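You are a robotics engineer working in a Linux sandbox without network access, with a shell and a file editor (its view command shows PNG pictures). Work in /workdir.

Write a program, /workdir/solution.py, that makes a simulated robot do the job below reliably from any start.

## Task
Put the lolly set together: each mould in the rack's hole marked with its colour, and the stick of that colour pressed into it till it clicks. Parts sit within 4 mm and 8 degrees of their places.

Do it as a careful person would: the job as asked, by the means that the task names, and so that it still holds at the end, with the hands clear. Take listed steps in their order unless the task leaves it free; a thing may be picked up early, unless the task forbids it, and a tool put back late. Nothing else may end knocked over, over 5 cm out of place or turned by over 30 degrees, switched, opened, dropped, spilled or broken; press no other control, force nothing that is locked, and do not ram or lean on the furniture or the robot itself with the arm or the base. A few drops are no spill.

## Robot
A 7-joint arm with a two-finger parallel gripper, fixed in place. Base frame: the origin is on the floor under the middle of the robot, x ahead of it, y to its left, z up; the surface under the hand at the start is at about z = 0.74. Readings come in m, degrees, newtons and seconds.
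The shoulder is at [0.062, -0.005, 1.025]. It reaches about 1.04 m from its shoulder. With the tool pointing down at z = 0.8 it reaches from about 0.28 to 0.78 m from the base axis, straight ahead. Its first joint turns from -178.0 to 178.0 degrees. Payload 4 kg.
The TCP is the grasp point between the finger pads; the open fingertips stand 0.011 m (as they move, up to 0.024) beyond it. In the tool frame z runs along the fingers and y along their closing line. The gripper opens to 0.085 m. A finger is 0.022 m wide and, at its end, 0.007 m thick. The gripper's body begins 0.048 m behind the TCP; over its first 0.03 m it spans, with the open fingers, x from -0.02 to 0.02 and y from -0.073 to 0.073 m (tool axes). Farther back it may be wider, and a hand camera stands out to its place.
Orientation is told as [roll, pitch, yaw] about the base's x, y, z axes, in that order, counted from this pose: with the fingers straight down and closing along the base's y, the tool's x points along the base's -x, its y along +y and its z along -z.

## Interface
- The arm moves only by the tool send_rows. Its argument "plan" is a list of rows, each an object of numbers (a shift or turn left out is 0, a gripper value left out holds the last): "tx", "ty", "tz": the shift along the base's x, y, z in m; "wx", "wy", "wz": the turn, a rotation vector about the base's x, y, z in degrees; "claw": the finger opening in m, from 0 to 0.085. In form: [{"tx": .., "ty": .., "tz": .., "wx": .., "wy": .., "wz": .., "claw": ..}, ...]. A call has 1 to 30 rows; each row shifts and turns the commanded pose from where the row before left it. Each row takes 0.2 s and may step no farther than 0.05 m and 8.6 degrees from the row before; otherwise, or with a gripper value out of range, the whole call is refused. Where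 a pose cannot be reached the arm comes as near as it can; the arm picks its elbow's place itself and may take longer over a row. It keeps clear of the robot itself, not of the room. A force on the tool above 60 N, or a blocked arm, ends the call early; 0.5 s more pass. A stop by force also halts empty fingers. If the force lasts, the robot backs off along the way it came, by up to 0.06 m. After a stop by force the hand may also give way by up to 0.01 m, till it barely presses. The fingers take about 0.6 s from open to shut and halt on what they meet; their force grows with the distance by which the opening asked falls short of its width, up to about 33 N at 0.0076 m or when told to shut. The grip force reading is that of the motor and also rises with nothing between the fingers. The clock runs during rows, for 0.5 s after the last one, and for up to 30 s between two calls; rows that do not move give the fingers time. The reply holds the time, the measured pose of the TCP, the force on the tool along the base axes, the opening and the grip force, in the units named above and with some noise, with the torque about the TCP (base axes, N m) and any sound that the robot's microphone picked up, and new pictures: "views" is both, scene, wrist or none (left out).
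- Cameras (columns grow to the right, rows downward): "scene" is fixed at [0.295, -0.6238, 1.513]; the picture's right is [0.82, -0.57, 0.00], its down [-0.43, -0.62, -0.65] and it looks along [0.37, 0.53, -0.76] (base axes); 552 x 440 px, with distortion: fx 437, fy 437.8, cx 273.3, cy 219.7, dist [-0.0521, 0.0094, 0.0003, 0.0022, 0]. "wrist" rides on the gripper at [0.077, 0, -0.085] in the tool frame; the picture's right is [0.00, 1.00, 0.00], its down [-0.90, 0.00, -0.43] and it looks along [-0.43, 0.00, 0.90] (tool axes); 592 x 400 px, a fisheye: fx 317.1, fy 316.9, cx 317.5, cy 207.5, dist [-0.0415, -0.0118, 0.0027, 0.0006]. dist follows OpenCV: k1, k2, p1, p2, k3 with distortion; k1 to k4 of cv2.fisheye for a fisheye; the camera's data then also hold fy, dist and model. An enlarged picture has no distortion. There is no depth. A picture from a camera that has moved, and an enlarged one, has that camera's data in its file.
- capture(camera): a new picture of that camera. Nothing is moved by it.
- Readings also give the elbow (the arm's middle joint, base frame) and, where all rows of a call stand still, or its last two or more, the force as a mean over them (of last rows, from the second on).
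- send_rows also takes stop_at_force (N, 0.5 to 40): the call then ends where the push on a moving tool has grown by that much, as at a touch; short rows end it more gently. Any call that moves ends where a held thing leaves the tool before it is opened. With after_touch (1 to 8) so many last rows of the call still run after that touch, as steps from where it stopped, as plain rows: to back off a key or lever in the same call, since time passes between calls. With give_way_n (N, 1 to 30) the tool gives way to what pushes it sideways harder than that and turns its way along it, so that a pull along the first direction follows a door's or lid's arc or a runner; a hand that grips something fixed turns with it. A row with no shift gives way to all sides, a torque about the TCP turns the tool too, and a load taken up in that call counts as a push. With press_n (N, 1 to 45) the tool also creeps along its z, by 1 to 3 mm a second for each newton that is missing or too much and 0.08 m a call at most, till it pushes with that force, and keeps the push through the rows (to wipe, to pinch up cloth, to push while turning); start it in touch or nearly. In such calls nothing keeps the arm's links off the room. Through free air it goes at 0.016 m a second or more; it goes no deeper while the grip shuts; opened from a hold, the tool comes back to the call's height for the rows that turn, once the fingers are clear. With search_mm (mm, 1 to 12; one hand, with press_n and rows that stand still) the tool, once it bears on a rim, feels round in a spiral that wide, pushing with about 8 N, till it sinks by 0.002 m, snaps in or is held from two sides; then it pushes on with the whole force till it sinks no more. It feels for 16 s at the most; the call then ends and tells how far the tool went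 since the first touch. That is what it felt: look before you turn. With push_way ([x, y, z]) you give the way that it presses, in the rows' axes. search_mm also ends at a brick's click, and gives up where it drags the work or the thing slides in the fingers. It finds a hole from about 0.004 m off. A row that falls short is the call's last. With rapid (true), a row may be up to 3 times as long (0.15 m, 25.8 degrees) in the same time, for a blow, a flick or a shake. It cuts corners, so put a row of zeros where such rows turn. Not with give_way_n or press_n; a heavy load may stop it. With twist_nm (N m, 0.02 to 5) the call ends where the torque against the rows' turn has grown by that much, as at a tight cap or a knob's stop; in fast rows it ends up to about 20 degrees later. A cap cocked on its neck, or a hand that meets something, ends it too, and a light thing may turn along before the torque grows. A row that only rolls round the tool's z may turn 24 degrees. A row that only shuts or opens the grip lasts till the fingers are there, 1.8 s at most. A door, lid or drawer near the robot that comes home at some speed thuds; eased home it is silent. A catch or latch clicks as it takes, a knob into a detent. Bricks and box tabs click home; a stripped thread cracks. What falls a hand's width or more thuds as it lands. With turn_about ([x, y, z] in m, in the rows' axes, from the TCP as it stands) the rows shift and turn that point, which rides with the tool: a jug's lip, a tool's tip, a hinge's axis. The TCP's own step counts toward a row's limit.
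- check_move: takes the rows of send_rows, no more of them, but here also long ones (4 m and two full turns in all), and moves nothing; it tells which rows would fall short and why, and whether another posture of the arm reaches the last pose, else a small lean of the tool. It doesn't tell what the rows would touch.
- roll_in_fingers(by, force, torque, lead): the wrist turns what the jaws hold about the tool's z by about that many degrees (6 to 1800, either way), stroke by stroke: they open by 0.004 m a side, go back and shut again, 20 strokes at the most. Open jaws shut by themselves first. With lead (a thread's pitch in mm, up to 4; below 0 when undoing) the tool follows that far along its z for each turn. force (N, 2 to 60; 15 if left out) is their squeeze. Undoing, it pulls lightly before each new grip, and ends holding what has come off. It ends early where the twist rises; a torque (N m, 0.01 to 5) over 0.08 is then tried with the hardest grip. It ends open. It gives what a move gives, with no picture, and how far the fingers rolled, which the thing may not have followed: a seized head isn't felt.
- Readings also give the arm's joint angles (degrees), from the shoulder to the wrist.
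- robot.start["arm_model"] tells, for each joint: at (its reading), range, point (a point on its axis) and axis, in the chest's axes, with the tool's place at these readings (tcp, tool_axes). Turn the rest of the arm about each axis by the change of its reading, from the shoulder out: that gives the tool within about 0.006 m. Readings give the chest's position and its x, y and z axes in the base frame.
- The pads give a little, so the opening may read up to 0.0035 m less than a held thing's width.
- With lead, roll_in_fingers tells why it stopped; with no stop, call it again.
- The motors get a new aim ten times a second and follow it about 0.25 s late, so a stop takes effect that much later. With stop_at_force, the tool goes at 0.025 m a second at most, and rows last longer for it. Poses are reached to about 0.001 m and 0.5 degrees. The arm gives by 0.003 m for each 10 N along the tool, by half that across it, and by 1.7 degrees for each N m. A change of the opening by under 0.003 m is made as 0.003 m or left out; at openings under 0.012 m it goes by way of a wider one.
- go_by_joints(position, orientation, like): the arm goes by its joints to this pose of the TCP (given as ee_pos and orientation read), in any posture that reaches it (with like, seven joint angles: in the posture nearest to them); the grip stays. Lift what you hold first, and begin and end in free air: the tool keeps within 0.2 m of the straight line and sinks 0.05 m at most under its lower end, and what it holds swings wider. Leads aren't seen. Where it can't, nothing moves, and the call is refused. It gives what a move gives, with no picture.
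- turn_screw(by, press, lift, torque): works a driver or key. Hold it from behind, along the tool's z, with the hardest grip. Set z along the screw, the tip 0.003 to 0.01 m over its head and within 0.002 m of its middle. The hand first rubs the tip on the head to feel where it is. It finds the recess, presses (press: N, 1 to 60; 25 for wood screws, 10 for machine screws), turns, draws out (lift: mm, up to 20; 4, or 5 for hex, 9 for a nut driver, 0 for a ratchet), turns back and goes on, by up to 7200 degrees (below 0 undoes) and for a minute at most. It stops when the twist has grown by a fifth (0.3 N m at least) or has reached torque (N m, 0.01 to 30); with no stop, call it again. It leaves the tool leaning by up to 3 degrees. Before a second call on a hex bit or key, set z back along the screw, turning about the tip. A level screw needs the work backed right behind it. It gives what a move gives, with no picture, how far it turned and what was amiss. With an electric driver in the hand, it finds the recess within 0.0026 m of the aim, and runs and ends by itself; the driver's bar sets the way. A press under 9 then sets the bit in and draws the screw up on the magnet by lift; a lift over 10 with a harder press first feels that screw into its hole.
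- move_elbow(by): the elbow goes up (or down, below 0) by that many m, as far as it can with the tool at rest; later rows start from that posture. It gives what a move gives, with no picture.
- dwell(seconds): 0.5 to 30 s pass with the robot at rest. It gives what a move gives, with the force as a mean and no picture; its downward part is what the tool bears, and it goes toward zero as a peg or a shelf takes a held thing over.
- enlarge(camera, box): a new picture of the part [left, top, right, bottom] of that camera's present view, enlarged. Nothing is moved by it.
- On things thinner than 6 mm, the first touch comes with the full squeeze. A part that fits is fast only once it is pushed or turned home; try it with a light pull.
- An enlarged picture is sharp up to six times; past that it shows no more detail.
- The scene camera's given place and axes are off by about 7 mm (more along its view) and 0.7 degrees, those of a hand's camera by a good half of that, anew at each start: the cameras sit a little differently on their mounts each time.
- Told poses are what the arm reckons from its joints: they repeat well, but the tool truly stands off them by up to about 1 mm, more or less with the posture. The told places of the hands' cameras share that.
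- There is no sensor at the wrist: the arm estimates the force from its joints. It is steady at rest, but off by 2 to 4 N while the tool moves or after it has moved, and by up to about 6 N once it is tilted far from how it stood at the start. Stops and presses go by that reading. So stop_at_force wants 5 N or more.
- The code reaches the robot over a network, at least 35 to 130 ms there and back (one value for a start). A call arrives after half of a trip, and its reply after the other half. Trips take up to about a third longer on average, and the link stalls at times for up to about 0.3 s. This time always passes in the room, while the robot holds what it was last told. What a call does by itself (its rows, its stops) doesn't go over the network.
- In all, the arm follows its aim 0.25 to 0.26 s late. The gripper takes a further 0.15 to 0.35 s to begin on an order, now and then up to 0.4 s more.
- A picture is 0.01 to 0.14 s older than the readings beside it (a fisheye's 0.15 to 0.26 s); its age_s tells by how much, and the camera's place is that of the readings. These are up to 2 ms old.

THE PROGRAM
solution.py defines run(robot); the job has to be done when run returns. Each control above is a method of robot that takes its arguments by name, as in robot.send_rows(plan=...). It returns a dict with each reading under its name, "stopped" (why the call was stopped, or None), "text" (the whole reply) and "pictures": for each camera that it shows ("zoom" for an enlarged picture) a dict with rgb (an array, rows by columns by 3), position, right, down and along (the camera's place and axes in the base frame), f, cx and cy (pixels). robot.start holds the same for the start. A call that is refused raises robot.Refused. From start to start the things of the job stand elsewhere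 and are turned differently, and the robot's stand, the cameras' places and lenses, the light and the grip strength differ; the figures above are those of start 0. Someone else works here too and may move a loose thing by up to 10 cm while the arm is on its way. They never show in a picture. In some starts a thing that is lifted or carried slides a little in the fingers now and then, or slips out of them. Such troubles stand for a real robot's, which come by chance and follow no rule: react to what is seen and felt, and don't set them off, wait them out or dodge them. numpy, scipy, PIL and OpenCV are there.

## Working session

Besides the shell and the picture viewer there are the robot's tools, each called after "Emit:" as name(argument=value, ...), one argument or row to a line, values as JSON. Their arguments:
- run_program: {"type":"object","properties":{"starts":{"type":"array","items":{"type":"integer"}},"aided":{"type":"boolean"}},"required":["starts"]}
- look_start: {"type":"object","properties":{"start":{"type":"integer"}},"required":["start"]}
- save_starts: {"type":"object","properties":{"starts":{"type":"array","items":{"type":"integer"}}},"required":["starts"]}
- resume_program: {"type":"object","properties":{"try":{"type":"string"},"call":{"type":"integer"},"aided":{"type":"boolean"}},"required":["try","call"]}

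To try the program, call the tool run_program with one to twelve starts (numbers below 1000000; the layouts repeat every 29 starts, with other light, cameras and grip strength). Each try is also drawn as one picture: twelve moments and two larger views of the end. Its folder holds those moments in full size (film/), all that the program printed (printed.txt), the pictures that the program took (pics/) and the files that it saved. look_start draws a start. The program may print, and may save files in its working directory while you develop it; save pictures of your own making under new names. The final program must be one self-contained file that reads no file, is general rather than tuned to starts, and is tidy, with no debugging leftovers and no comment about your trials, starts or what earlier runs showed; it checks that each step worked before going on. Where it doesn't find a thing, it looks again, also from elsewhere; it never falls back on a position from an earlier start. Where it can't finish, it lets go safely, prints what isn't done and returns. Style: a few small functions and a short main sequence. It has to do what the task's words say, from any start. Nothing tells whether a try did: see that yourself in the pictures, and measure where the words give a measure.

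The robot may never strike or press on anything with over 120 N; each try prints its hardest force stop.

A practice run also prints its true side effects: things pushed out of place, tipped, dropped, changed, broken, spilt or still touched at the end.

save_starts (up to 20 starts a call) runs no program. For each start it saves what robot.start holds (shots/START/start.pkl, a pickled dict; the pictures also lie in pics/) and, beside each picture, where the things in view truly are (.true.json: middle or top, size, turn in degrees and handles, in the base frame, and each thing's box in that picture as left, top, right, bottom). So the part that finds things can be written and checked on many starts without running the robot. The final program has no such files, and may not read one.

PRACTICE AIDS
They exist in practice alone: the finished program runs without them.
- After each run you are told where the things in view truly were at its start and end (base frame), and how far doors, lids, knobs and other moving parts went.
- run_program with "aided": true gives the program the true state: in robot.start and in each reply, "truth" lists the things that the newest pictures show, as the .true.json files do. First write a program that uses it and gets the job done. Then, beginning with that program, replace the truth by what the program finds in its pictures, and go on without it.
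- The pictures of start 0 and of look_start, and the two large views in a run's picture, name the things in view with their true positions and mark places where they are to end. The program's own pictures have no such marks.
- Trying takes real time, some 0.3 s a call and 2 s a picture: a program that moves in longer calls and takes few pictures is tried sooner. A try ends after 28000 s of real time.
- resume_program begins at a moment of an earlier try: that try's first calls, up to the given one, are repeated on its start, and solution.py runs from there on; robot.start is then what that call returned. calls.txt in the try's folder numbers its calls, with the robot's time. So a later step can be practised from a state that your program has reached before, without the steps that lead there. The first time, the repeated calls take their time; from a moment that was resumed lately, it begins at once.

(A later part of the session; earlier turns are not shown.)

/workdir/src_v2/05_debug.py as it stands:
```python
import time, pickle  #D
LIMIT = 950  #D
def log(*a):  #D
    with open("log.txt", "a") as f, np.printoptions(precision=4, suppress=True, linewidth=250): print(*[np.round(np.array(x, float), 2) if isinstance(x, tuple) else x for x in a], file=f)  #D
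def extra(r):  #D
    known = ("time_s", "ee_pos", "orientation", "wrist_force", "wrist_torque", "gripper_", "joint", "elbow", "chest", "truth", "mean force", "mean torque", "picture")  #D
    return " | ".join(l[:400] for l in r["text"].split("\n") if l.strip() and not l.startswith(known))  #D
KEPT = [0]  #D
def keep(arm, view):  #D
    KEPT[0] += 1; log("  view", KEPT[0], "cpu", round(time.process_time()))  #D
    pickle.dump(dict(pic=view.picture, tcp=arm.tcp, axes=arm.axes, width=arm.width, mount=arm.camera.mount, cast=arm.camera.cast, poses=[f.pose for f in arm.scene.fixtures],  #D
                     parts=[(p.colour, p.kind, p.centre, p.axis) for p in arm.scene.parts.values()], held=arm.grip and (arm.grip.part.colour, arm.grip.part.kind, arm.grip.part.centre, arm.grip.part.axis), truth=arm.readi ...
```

```bash
cd /workdir && ls && ls src dev && wc -l src/*.py && cat dev/build.sh
```

```text
__pycache__
dev
log.txt
pics
runs
shots
solution.py
src
src_v1
src_v2
src_v3
start0
dev:
a.png
b.png
build.sh
c.png
cases.py
col.py
data.py
dims.py
dims2.py
ev.py
ev.sh
exp1.py
exp2.py
exp3.py
explore_lib.py
gview.py
inhand.py
kin.py
layouts
load.py
m0.png
m12.png
m18.png
m24.png
m6.png
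map.py
mock.py
mont.py
moved.py
prof.py
rect.py
rect2.py
rect3.py
solution_017.py
t1.py
t10.py
t11.py
t12.py
t13.py
t14.py
t15.py
t16.py
t17.py
t18.py
t19.py
t2.py
t20.py
t21.py
t22.py
t23.py
t24.py
t25.py
t3.py
t4.py
t5.py
t6.py
t7.py
t8.py
t9.py
truth.py
vv.py
win.py
z.py

src:
05_debug.py
10_shapes.py
15_hand.py
20_views.py
30_fixtures.py
35_clutter.py
40_parts.py
50_joints.py
60_plans.py
70_arm.py
80_survey.py
85_checks.py
90_job.py
   12 src/05_debug.py
   59 src/10_shapes.py
   30 src/15_hand.py
  109 src/20_views.py
  180 src/30_fixtures.py
   25 src/35_clutter.py
  195 src/40_parts.py
   86 src/50_joints.py
  313 src/60_plans.py
  105 src/70_arm.py
  107 src/80_survey.py
   86 src/85_checks.py
  167 src/90_job.py
 1474 total
#!/bin/bash
# usage: build.sh [main.py]  (debug build)
cd /workdir; (for f in src/[0-8]*.py ${1:-src/9*.py}; do cat $f; echo; echo; done) > solution.py; python3 -m py_compile solution.py
```

```bash
cd /workdir && cat src/05_debug.py src/90_job.py
```

```text
import time, pickle  #D
LIMIT = 1500  #D
def log(*a):  #D
    with open("log.txt", "a") as f, np.printoptions(precision=4, suppress=True, linewidth=250): print(*[np.round(np.array(x, float), 2) if isinstance(x, tuple) else x for x in a], file=f)  #D
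def extra(r):  #D
    known = ("time_s", "ee_pos", "orientation", "wrist_force", "wrist_torque", "gripper_", "joint", "elbow", "chest", "truth", "mean force", "mean torque", "picture")  #D
    return " | ".join(l[:400] for l in r["text"].split("\n") if l.strip() and not l.startswith(known))  #D
KEPT = [0]  #D
def keep(arm, view):  #D
    KEPT[0] += 1; log("  view", KEPT[0], "cpu", round(time.process_time()))  #D
    pickle.dump(dict(pic=view.picture, tcp=arm.tcp, axes=arm.axes, width=arm.width, mount=arm.camera.mount, cast=arm.camera.cast, poses=[f.pose for f in arm.scene.fixtures],  #D
                     parts=[(p.colour, p.kind, p.centre, p.axis) for p in arm.scene.parts.values()], held=arm.grip and (arm.grip.part.colour, arm.grip.part.kind, arm.grip.part.centre, arm.grip.part.axis), truth=arm.reading.get("truth")), open(f"view{KEPT[0]:03}.pkl", "wb"))  #D
def grasp(arm, scene, move):
    """Look at a part, bring the fingers round it and shut them. Gives the stance, or None if the plan no longer holds."""
    part, grip = scene.parts[move.goal.name], move.grip
    arm.claw(grip.opening)
    if not arm.travel(move.take.joints[0]) or not (seen := sight(arm, scene, part)):
        return None
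    take = follow(move.take, part, seen)
    arm.glide(take.empty[::-1], take.axes, 0.005, stop_at_force=10)
    if np.linalg.norm(arm.tcp - take.tcp) > 0.003:
        arm.glide(take.empty[1:] if arm.tcp[2] < take.empty[1, 2] else take.empty[2:])
        raise Setback(f"the fingers met something at the {part.name}")
    arm.claw(0.0)
    if not 0.5 * grip.width < arm.width < grip.width + 0.005:
        let_go(arm, grip, take)
        raise Setback(f"the fingers did not get the {part.name}")
    arm.grip, arm.clicked = grip._replace(part=part.at(grip.part.centre, grip.part.axis)), False
    del scene.parts[part.name]
    return take


def let_go(arm, grip, hold):
    arm.grip = None
    arm.claw(grip.opening)
    arm.glide(hold.empty[1:] + arm.tcp - hold.tcp)


def lift(arm, hold):
    """Tells whether the held part came free."""
    return not arm.glide(hold.loaded[1:], hold.axes, 0.005, stop_at_force=15)


def lower(arm, put, slack=0.022):
    """Lower the held part by touch. Tells whether it came to bear about where it should."""
    arm.glide(put.loaded[-1:], put.axes)
    touched = (arm.glide([*put.loaded[-2:0:-1], put.tcp + 0.01 * UP], put.axes, 0.005, stop_at_force=8)
               or arm.glide([put.tcp - 0.01 * UP], put.axes, 0.0015, stop_at_force=7))
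    log("lowered", (arm.tcp - put.tcp) * 1000, bool(touched), arm.clicked)  #D
    return bool(touched) and np.linalg.norm(arm.tcp - put.tcp) < slack


def press_home(arm):
    """Press the held stick down into its mould. Tells whether it clicked."""
    for force in (25, 40):
        if not arm.clicked:
            arm.send([{"tz": 0.0}] * 10, press_n=force, push_way=[0, 0, -1], search_mm=4)
    return arm.clicked


def bring(arm, scene, put, goal, trust):
    """Carry the held part to above its goal and look. Gives the stance that suits how it now lies in the fingers."""
    if not arm.travel(put.joints[0]):
        raise Setback(f"there is no way to carry the {goal.name}")
    view = arm.view()
    sight_in_hand(arm, scene, view, trust)
    check_stands(scene, view)
    check_colours(arm, scene, view)
    goal = scene.home(goal) if scene.is_home(goal) else goal
    arriving = arm.grip.part.moved(put.tcp, put.axes)
    if arriving.near(goal, 0.012, 12):
        return follow(put, arriving, goal)
    if scene.is_home(goal):
        raise Setback(f"the {goal.name} has turned in the fingers")
    anew = stance(scene, arm.grip, goal, arm.joints, loaded_first=True)
    log("ANEW", bool(anew))  #D
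    return anew if anew and arm.travel(anew.joints[0]) else put


def place(arm, scene, move):
    """Set the held part at its goal, a stick in its mould with a click. Gives the stance there."""
    put, fitting = move.put, scene.is_home(move.goal)
    for trust in (0.09, 0.0):
        put = bring(arm, scene, put, move.goal, trust)
        bears = lower(arm, put, 0.022 if fitting else 0.05)
        if arm.clicked or bears and (not fitting or move.goal.kind == "mould" or press_home(arm)):
            return put
        lift(arm, put)
    raise Setback(f"the {move.goal.name} did not go into its place")


def transfer(arm, scene, move, take):
    """Lift the gripped part and place it. If that fails, it goes back where it was. Gives the stance at the goal."""
    if not lift(arm, take):
        arm.glide([take.tcp], step=0.005, stop_at_force=8)
        let_go(arm, move.grip, take)
        raise Setback(f"the {move.goal.name} did not come free")
    try:
        return place(arm, scene, move)
    except Setback:
        if arm.grip and arm.travel(take.joints[-1]):
            lower(arm, take)
            let_go(arm, move.grip, take)
        raise


def carry_out(arm, scene, move):
    """Move one part and check the result. A stick that stands loose in its mould is only pressed."""
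    part = scene.parts[move.goal.name]
    scene.tries.update([part.name, (part.name, move.grip.part)])
    log("TAKE", part.name, scene.is_home(move.goal), (move.cost,), move.grip.part.centre * 1000, move.grip.part.axis, move.grip.opening, move.take.axes[:, 2], len(move.take.loaded), "to", move.goal.centre, arm.reading["time_s"])  #D
    if hold := grasp(arm, scene, move):
        if not (scene.is_home(part) and press_home(arm)):
            hold = transfer(arm, scene, move, hold)
        scene.parts[part.name] = scene.home(part) if arm.clicked else move.goal
        scene.clicked |= {part.colour} if arm.clicked else set()
        let_go(arm, move.grip, hold)
        if not arm.clicked:
            sight(arm, scene, move.goal)


def slide_drainer(arm, scene):
    """Slide the drainer aside or back, if that is called for. Tells whether it was."""
    if (shift := drainer_shift(scene)) is None:
        return False
    cost, corners, axes, joints = plan_slide(scene, shift, arm.joints)
    log("SLIDE", shift, cost)  #D
    arm.claw(ASTRIDE)
    if np.isinf(cost) or not arm.travel(joints[0]):
        return False
    check_stands(scene, arm.view())
    if not arm.glide(corners[:2], axes, 0.005, stop_at_force=10):
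        arm.claw(0.0)
        if abs(arm.width - 0.06) < 0.006:
            start = arm.tcp
            arm.glide(corners[2:3], axes, 0.005, stop_at_force=15)
            scene.slides.append((arm.tcp - start) * [1, 1, 0])
            scene.drainer.pose = scene.drainer.pose + scene.slides[-1]
        arm.claw(ASTRIDE)
    arm.glide([[*arm.tcp[:2], corners[3, 2]]])
    return True


def clear_hand(arm):
    """Set down anything that is still held, and raise the open hand."""
    if grip := arm.grip:
        arm.grip = None
        arm.glide([[*arm.tcp[:2], TABLE]], step=0.005, stop_at_force=7)
        arm.claw(grip.opening)
    arm.rise()
    arm.claw(OPEN)


def work(arm, scene):
    """Make every move that can be made. Tells whether there was one."""
    moves = 0
    while move := next_move(scene, arm.tcp, arm.joints):
        if arm.reading["time_s"] > LIMIT: return False  #D
        carry_out(arm, scene, move)
        moves += 1
    return moves > 0


def run(robot):
    scene = Scene()
    arm = Arm(robot, scene)
    for _ in range(16):
        if arm.reading["time_s"] > LIMIT: break  #D
        try:
            clear_hand(arm)
            survey(arm, scene)
            if not (work(arm, scene) or slide_drainer(arm, scene)):
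                break
        except Setback as setback:
            log("SETBACK", setback, arm.reading["time_s"])  #D
            print(f"Looking again, as {setback}.")
    clear_hand(arm)
    left = scene.left_to_do()
    print(f"Not done: {', '.join(left)}." if left else "The lolly set is put together.")
```

```bash
cd /workdir && cat src/10_shapes.py src/15_hand.py src/20_views.py src/30_fixtures.py
```

```text
import re
from collections import Counter, namedtuple
from functools import lru_cache, partial
from itertools import chain, islice, product
from operator import itemgetter

import cv2
import numpy as np
from scipy.optimize import least_squares
from scipy.spatial import ConvexHull
from scipy.spatial.transform import Rotation

COLOURS = ("yellow", "green", "orange", "pink", "purple")
UP = np.array([0.0, 0.0, 1.0])
TABLE = 0.74
WOOD = np.array([0.25, -0.35])  # the table's log(red / green) and log(blue / green)
first = itemgetter(0)


def unit(v):
    return v / np.linalg.norm(v, axis=-1, keepdims=True)


def spin(rotvec):
    return Rotation.from_rotvec(rotvec).as_matrix()


def heading(angle):
    return np.stack([np.cos(angle), np.sin(angle), 0 * np.asarray(angle)], axis=-1)


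def across(axis):
    """Two unit vectors at right angles to an axis; the first is level."""
    side = heading(np.arctan2(axis[1], axis[0]) + np.pi / 2)
    return side, np.cross(axis, side)


def outside(gaps):
    """The signed distance from a box-like solid, given the signed distance along each of its axes."""
    return np.sqrt(np.sum(np.maximum(gaps, 0) ** 2, axis=-1)) + np.minimum(gaps.max(-1), 0)


def ring_edges(centre, radius, count, axes=np.eye(3)):
    """Points and tangents round a circle in the plane of the first two axes."""
    angles = np.arange(count) * 2 * np.pi / count
    return np.hstack([centre + radius * heading(angles) @ axes.T, heading(angles + np.pi / 2) @ axes.T])


def line_edges(corners, step):
    """Points and tangents along the straight lines from corner to corner."""
    rows = []
    for a, b in zip(corners, corners[1:]):
        count = max(2, int(np.linalg.norm(b - a) / step))
        rows += [np.r_[a + t * (b - a), unit(b - a)] for t in (np.arange(count) + 0.5) / count]
    return np.array(rows)


def frame_edges(centre, a, b, step):
    return line_edges(centre + np.array([a + b, a - b, -a - b, b - a, a + b]), step)
def fingertip(opening):
    """How far the fingertips stand beyond the TCP."""
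    return np.interp(opening, [0.0, 0.018, 0.045, 0.065, 0.085], [0.0245, 0.0245, 0.0222, 0.018, 0.011])


def balls_along(a, b, radius, spacing):
    count = int(np.linalg.norm(np.subtract(b, a)) / spacing) + 2
    return [[*p, radius] for p in np.linspace(a, b, count)]


@lru_cache
def hand_balls(opening):
    """The hand as balls (x, y, z, radius) in the tool frame."""
    tip, pad = fingertip(opening), opening / 2
    elbow = [np.interp(opening, [0, 0.045, 0.085], v) for v in ([0.057, 0.064, 0.064], [-0.066, -0.078, -0.090])]
    finger = [[x, pad + y, tip, 0] for x in (-0.011, 0.011) for y in (0, 0.007)]
    for x in (-0.0075, -0.0025, 0.0025, 0.0075):
        finger += balls_along([x, pad + 0.0035, tip - 0.0035], [x, pad + 0.0035, tip - 0.036], 0.0035, 0.006)
    for x in (-0.005, 0.005):
        finger += balls_along([x, pad + 0.009, tip - 0.011], [x, pad + 0.009, tip - 0.036], 0.005, 0.008)
    for x in (-0.007, 0.007):
        finger += balls_along([x, pad + 0.020, tip - 0.049], [x, *elbow], 0.0085, 0.011)
    for x in (-0.013, 0.013):
        finger += balls_along([x, pad + 0.007, tip - 0.045], [x, 0.013, -0.080], 0.0075, 0.011)
    body = [[x, y, -0.061, 0.013] for x in (-0.008, 0.008) for y in (-0.012, 0.012)]
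    body += [[0, y, -0.087, 0.028] for y in (-0.017, 0.017)]
    body += balls_along([0, 0, -0.115], [0, 0, -0.31], 0.041, 0.025)
    body += [[0.082, 0, -0.102, 0.023], [0.055, 0, -0.115, 0.014], [-0.042, 0, -0.095, 0.022], [-0.042, 0, -0.113, 0.022]]
    body += balls_along([0.059, -0.03, -0.155], [0.059, 0.03, -0.155], 0.025, 0.02)
    return np.vstack([finger, np.array(finger) * [1, -1, 1, 1], body])
FINGERTIPS = np.array([0.0, 0.022, 0.116])  # in the hand camera's axes


def chroma(rgb):
    log = np.log(rgb + 4.0)
    return np.stack([log[..., 0] - log[..., 1], log[..., 2] - log[..., 1]], axis=-1)


class Camera:
    """What is learnt of a camera: its shift from its told place, its turn about the fingertips, and its colour cast."""

    def __init__(self, picture):
        self.mount = np.zeros(6)
        rgb = cv2.blur(picture["rgb"].astype(np.float32), (5, 5))
        tints = chroma(rgb[rgb.max(2) > 60])
        tints = tints[tints[:, 0] - tints[:, 1] > 0.3]
        wood = np.median(tints, axis=0)
        for reach in (0.2, 0.1, 0.1):
            wood = np.median(tints[np.linalg.norm(tints - wood, axis=1) < reach], axis=0)
        self.cast = (wood - WOOD).astype(np.float32)


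class View:
    """A picture and the geometry of its camera. `open` is where the hand is not in the way, `bare` where no known part is either."""

    def __init__(self, picture, camera, hand=np.zeros((0, 4)), parts=()):
        self.picture, self.camera = picture, camera
        self.told_axes = np.column_stack([picture[k] for k in ("right", "down", "along")])
        self.focal = np.array([picture["f"], picture.get("fy", picture["f"])])
        self.middle = np.array([picture["cx"], picture["cy"]])
        self.fisheye = picture.get("model") == "fisheye"
        self.dist = np.array(picture.get("dist", np.zeros(5)), float)
        self.rgb = cv2.GaussianBlur(picture["rgb"].astype(np.float32), (0, 0), 0.7)
        self.size = np.array(self.rgb.shape[1::-1])
        self.masks = colour_masks(self.rgb, camera.cast)
        self.frame = np.pad(np.ones(self.size[::-1] - 6, np.float32), 3)
        if self.fisheye:
            rows, cols = np.indices(self.frame.shape)
            self.frame[np.hypot(cols - self.middle[0], rows - self.middle[1]) > self.focal[0]] = 0
        origin, circle = self.place()[0], heading(np.arange(12) * np.pi / 6)[:, :2]
        self.open = self.frame * (1 - self.cover(b[:3] + (b[3] + 0.0015) * circle @ np.array(across(unit(b[:3] - origin))) for b in hand))
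        self.bare = self.open * (1 - cv2.dilate(self.cover(ring for part in parts for ring in part.rings(12)), np.ones((5, 5))))

    def cover(self, solids):
        """An image that is 1 where these convex solids appear, each given by points on its surface."""
        origin, axes = self.place()
        image = np.zeros(self.frame.shape, np.float32)
        for points in solids:
            if (points.mean(0) - origin) @ axes[:, 2] > 0.03:
                cv2.fillConvexPoly(image, cv2.convexHull(np.round(self.project(points)).astype(np.int32)), 1)
        return image

    def place(self):
        mount = self.camera.mount
        axes = self.told_axes @ spin(mount[3:])
        return self.picture["position"] + self.told_axes @ (mount[:3] + FINGERTIPS) - axes @ FINGERTIPS, axes

    def project(self, points):
        origin, axes = self.place()
        q = (points - origin) @ axes
        rho = np.hypot(q[..., 0], q[..., 1]) + 1e-12
        angle = np.minimum(np.arctan2(rho, q[..., 2]), 1.3)
        k = self.dist
        if self.fisheye:
            t = angle * angle
            xy = q[..., :2] * (angle * (1 + t * (k[0] + t * (k[1] + t * (k[2] + t * k[3])))) / rho)[..., None]
        else:
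            t = np.tan(angle) ** 2
            xy = q[..., :2] * (np.tan(angle) * (1 + t * (k[0] + t * k[1])) / rho)[..., None]
        return xy * self.focal + self.middle

    def rays(self, pixels):
        matrix = np.array([[self.focal[0], 0, self.middle[0]], [0, self.focal[1], self.middle[1]], [0, 0, 1]])
        undistort = cv2.fisheye.undistortPoints if self.fisheye else cv2.undistortPoints
        xy = undistort(np.asarray(pixels, float).reshape(-1, 1, 2), matrix, self.dist).reshape(-1, 2)
        return unit(np.c_[xy, np.ones(len(xy))]) @ self.place()[1].T

    def on_level(self, pixels, z):
        origin, rays = self.place()[0], self.rays(pixels)
        return origin + rays * ((z - origin[2]) / np.minimum(rays[:, 2:], -0.05))

    def sample(self, image, pixels):
        """The image's values at these pixels; zero outside the picture."""
        flat = pixels.reshape(-1, 2).astype(np.float32)
        padded = np.resize(flat, (-(-len(flat) // 1024), 1024, 2))
        values = cv2.remap(image, padded, None, cv2.INTER_LINEAR)
        return values.reshape(-1, *image.shape[2:])[:len(flat)].reshape(*pixels.shape[:-1], *image.shape[2:])


def colour_masks(rgb, cast):
    """For each colour an image that is 1 on that colour, 0 off it and a half on its outline."""
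    red, blue = np.moveaxis(chroma(rgb) - cast, -1, 0)
    lit = (rgb.max(2) - 22) / 60
    pale = np.clip(0.55 * cv2.erode(blue, np.ones((7, 7))) - 0.1, -0.84, -0.6)
    margins = {
        "yellow": ((pale - blue) / 2.5, red + 0.04, 0.40 - red),
        "green": (-0.05 - red, (-0.42 - blue) / 2),
        "orange": (red - 0.42, (-0.2 - blue) / 2, (red - 0.5 * blue - 0.78) / 1.5),
        "pink": (red - 0.36, blue + 0.17, 0.8 * red - 0.25 - blue, red + blue - 0.27),
        "purple": ((red + blue - 0.37) / 2, blue - 0.8 * red + 0.25, red - 0.12),
    }
    return {c: cv2.morphologyEx(np.clip(0.5 + 3 * np.minimum.reduce([*m, lit]), 0, 1), cv2.MORPH_OPEN, np.ones((3, 3)))
            for c, m in margins.items()}


def blobs(mask, least):
    """The middles of a mask's patches of at least so many pixels."""
    _, _, stats, middles = cv2.connectedComponentsWithStats((mask > 0.5).astype(np.uint8))
    return middles[1:][stats[1:, cv2.CC_STAT_AREA] >= least]
class Box:
    """A solid box: its middle, its half sizes and its axes as columns."""

    def __init__(self, middle, half, axes=np.eye(3)):
        self.middle, self.half, self.axes = np.array(middle), np.array(half), axes

    def extent(self):
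        return self.middle, np.abs(self.axes) @ self.half

    def distance(self, points):
        return outside(np.abs((points - self.middle) @ self.axes) - self.half)

    def hit(self, origin, rays):
        """How far along each ray the box begins; infinite where the ray misses it."""
        start, steps = (origin - self.middle) @ self.axes, rays @ self.axes + 1e-12
        ends = np.stack([(-self.half - start) / steps, (self.half - start) / steps])
        near, far = ends.min(0).max(-1), ends.max(0).min(-1)
        return np.where((near <= far) & (far > 0), near, np.inf)


class Fixture:
    """A thing that stands flat on the table at a pose (x, y, turn). In its own axes it has edges to be seen,
    solid boxes, holes, and for each colour a printed patch with some points in it."""

    def __init__(self, name, edges, boxes, holes=None, patches=None, marks=None):
        self.name, self.edges, self.own_boxes, self.holes = name, np.vstack(edges), boxes, holes
        self.own_patches, self.marks, self.pose = patches, marks, None

    def world(self, points, pose=None):
        x, y, turn = self.pose if pose is None else pose
        return points @ spin(turn * UP).T + [x, y, 0]

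    def placed(self, box):
        return Box(self.world(box.middle), box.half, spin(self.pose[2] * UP) @ box.axes)

    def boxes(self):
        return [] if self.pose is None else [self.placed(box) for box in self.own_boxes]

    def patches(self, colour):
        return [] if self.pose is None or not self.own_patches else [self.placed(self.own_patches[COLOURS.index(colour)])]


def make_rack():
    x, y = np.eye(3)[:2]
    holes = np.array([[0.066 * i, 0, 0.784] for i in range(-2, 3)])
    labels = holes - 0.031 * y
    edges = [ring_edges(h, 0.01815, 28) for h in holes] + [frame_edges(c, 0.0276 * x, 0.0083 * y, 0.006) for c in labels]
    edges.append(frame_edges(holes[2] - 0.007 * y, 0.172 * x, 0.035 * y, 0.008))
    boxes = [Box([0, -0.007, 0.762], [0.172, 0.035, 0.022]), Box([0, 0, 0.743], [0.172, 0.036, 0.003])]
    marks = labels[:, None] + np.array([u * x + v * y for u in (-0.024, 0, 0.024) for v in (-0.005, 0.005)])
    return Fixture("rack", edges, boxes, holes, [Box(c, [0.030, 0.0105, 0.0005]) for c in labels], marks)


def make_drainer():
    x, y = np.eye(3)[:2]
    holes = np.array([[0.078 * i, 0, 0.804] for i in range(-2, 3)])
    edges = [ring_edges(h, 0.009, 20) for h in holes] + [frame_edges(holes[2], 0.185 * x, 0.03 * y, 0.008)]
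    boxes = [Box([0, 0, 0.800], [0.185, 0.03, 0.004])] + [Box([u, 0, 0.768], [0.005, 0.03, 0.028]) for u in (-0.18, 0.18)]
    return Fixture("drainer", edges, boxes, holes)


def make_leaflet():
    axes = spin(np.radians([60, 0, 0]))
    x, y, face = axes.T
    foot = np.array([0, -0.0965, TABLE])
    dots = np.array([foot + (0.102 + 0.0355 * i) * x + 0.067 * y for i in range(-2, 3)])
    edges = [ring_edges(d, 0.0125, 16, axes) for d in dots] + [frame_edges(foot + 0.151 * y, 0.2115 * x, 0.15 * y, 0.01)]
    marks = dots[:, None] + ring_edges(0, 0.008, 6, axes)[:, :3]
    sheet = Box(foot + 0.153 * y, [0.215, 0.155, 0.001], axes)
    return Fixture("leaflet", edges, [Box(sheet.middle - 0.085 * face, [0.212, 0.153, 0.085], axes)], None, [sheet] * 5, marks)


def make_finger(side):
    """The outline of an open finger's end as the hand camera sees it, in the tool's axes."""
    lines = [[(11, 49.5, 0), (11, 49.5, 9.5)], [(11, 49, 10), (11, 43.5, 10)], [(9, 42.5, 10), (-9, 42.5, 10)], [(-11, 42.5, 8), (-11, 42.5, -20)]]
    finger = Fixture("finger", [line_edges(0.001 * np.array(line) * [1, side, 1], 0.0008) for line in lines], [])
    finger.pose = np.zeros(3)
    return finger


def find_by_marks(fixture, views):
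    """The pose at which the fixture's five coloured marks fall best on their colours, and the share that do."""
    turns = np.radians(np.arange(0, 360, 2.0))
    turned = np.einsum("tij,cmj->tcmi", spin(turns[:, None] * UP), fixture.marks)
    best, most = None, 0.0
    for view in views:
        for i, colour in enumerate(COLOURS):
            seen = blobs(cv2.dilate(view.masks[colour], np.ones((3, 3))), 20)
            for spot in view.on_level(seen, fixture.marks[i, :, 2].mean()) if len(seen) else []:
                origins = (spot - turned[:, i].mean(1)) * [1, 1, 0]
                pixels = view.project(origins[:, None, None] + turned)
                share = np.mean([view.sample(view.masks[c], pixels[:, k]).mean(1) for k, c in enumerate(COLOURS)], 0)
                if share.max() > most:
                    most, best = share.max(), np.r_[origins[share.argmax(), :2], turns[share.argmax()]]
    return best, most


def find_by_edges(fixture, views, middle, cell=0.002, half=220):
    """The pose near `middle` at which the edges seen at the height of the fixture's top match its own best."""
    steps = np.arange(-half, half + 1) * cell
    grid = np.stack([*np.meshgrid(steps + middle[0], steps + middle[1]), np.full((len(steps),) * 2, fixture.edges[0, 2])], -1)
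    field, count = np.zeros((*grid.shape[:2], 2), np.float32), np.full(grid.shape[:2], 1.0, np.float32)
    for view in views:
        pixels = view.project(grid)
        usable = cv2.erode(view.sample(view.open, pixels), np.ones((5, 5)))
        top = np.log(view.sample(view.rgb, pixels).sum(2) + 30)
        slope = cv2.Sobel(top, -1, 1, 0) + 1j * cv2.Sobel(top, -1, 0, 1)
        doubled = usable * slope ** 2 / (np.abs(slope) ** 2 + 0.15 ** 2)
        field += np.dstack([doubled.real, doubled.imag])
        count += usable
    field = cv2.GaussianBlur(field / count[..., None], (0, 0), 0.8)
    best, most, reach = None, -np.inf, int(np.abs(fixture.edges[:, :2]).max() / cell) + 6
    for turn in np.radians(np.arange(0, 180, 1.5)):
        cells = np.round(fixture.world(fixture.edges[:, :3], (0, 0, turn))[:, :2] / cell).astype(int) + reach
        angle = 2 * (np.arctan2(fixture.edges[:, 4], fixture.edges[:, 3]) + turn) + np.pi
        pattern = np.zeros((2 * reach + 1, 2 * reach + 1, 2), np.float32)
        pattern[cells[:, 1], cells[:, 0]] = np.c_[np.cos(angle), np.sin(angle)] / len(cells)
        _, score, _, (col, row) = cv2.minMaxLoc(cv2.matchTemplate(field, pattern, cv2.TM_CCORR))
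        if score > most:
            most, best = score, np.r_[grid[row + reach, col + reach, :2], turn]
    return best, most


def match_edges(fixture, view, reach):
    """Pair the fixture's edge points with edges in the picture, which may lie up to `reach` m off as a whole."""
    points = fixture.world(fixture.edges[:, :3])
    tangents = fixture.edges[:, 3:] @ spin(fixture.pose[2] * UP).T
    pixels = view.project(points)
    normals = unit(view.project(points + 1e-4 * tangents) - pixels + 1e-12) @ [[0, 1], [-1, 0]]
    keep = view.sample(view.bare, pixels) > 0.99
    if keep.sum() < 30:
        return None
    pixels, normals = pixels[keep], normals[keep]
    scale = view.focal[0] / np.linalg.norm(points[keep] - view.place()[0], axis=1).mean()

    def contrast(at):
        return np.linalg.norm(view.sample(view.rgb, at + 0.7 * normals) - view.sample(view.rgb, at - 0.7 * normals), axis=-1)

    line = np.arange(-reach, reach + 1e-9, 0.001) * scale
    shifts = np.stack(np.meshgrid(line, line), -1).reshape(-1, 1, 2)
    pixels = pixels + shifts[np.sqrt(np.minimum(contrast(pixels + shifts), 40)).sum(1).argmax()]
    offsets = np.linspace(-1, 1, 25) * max(2.0, 0.0015 * scale)
    profile = contrast(pixels + offsets[:, None, None] * normals)
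    peak = profile.argmax(0)
    good = (profile.max(0) > 7) & (peak > 0) & (peak < len(offsets) - 1)
    found = pixels + offsets[peak, None] * normals
    return view, np.flatnonzero(keep)[good], found[good], normals[good] / scale, keep.sum()


def fit_fixtures(fixtures, views, reaches=(0.008, 0.003, 0.001), poses=True, shift=False, turn=False):
    """Refine the fixtures' poses, the camera's shift or its turn. Gives each fixture's share of edges met."""
    camera = views[0].camera
    free = np.repeat([poses] * len(fixtures) + [shift, turn], 3)

    def misses(step):
        x = start.copy()
        x[free] += step
        for fixture, pose in zip(fixtures, x.reshape(-1, 3)):
            fixture.pose = pose
        camera.mount = x[-6:]
        return [np.sum((view.project(fixtures[i].world(fixtures[i].edges[which, :3])) - found) * normals, 1)
                for i, (view, which, found, normals, _) in pairs]

    for reach in reaches:
        pairs = [(i, m) for i, f in enumerate(fixtures) for v in views if (m := match_edges(f, v, reach))]
        start = np.concatenate([f.pose for f in fixtures] + [camera.mount])
        left = misses(least_squares(lambda step: np.concatenate(misses(step) + [0.02 * step]), np.zeros(free.sum()),
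                                    loss="cauchy" if reach < 0.005 else "soft_l1", f_scale=0.0005, x_scale=0.001, max_nfev=20).x)
    met = np.zeros((len(fixtures), 2))
    for (i, pair), miss in zip(pairs, left):
        met[i] += np.sum(np.abs(miss) < 0.0008), pair[-1]
    return met[:, 0] / np.maximum(met[:, 1], 1)


def fit_fingers(views, tcp, axes):
    """Find the hand camera's shift from the open fingers. The last view was taken with the tool at this pose."""
    last = views[-1].picture
    picture = {**last, **{k: np.dot(last[k], axes) for k in ("right", "down", "along")},
               "position": (last["position"] - tcp) @ axes, "rgb": np.mean([v.picture["rgb"] for v in views], axis=0)}
    return fit_fixtures([make_finger(-1), make_finger(1)], [View(picture, views[-1].camera)], (0.012, 0.005, 0.002, 0.001), poses=False, shift=True)
```

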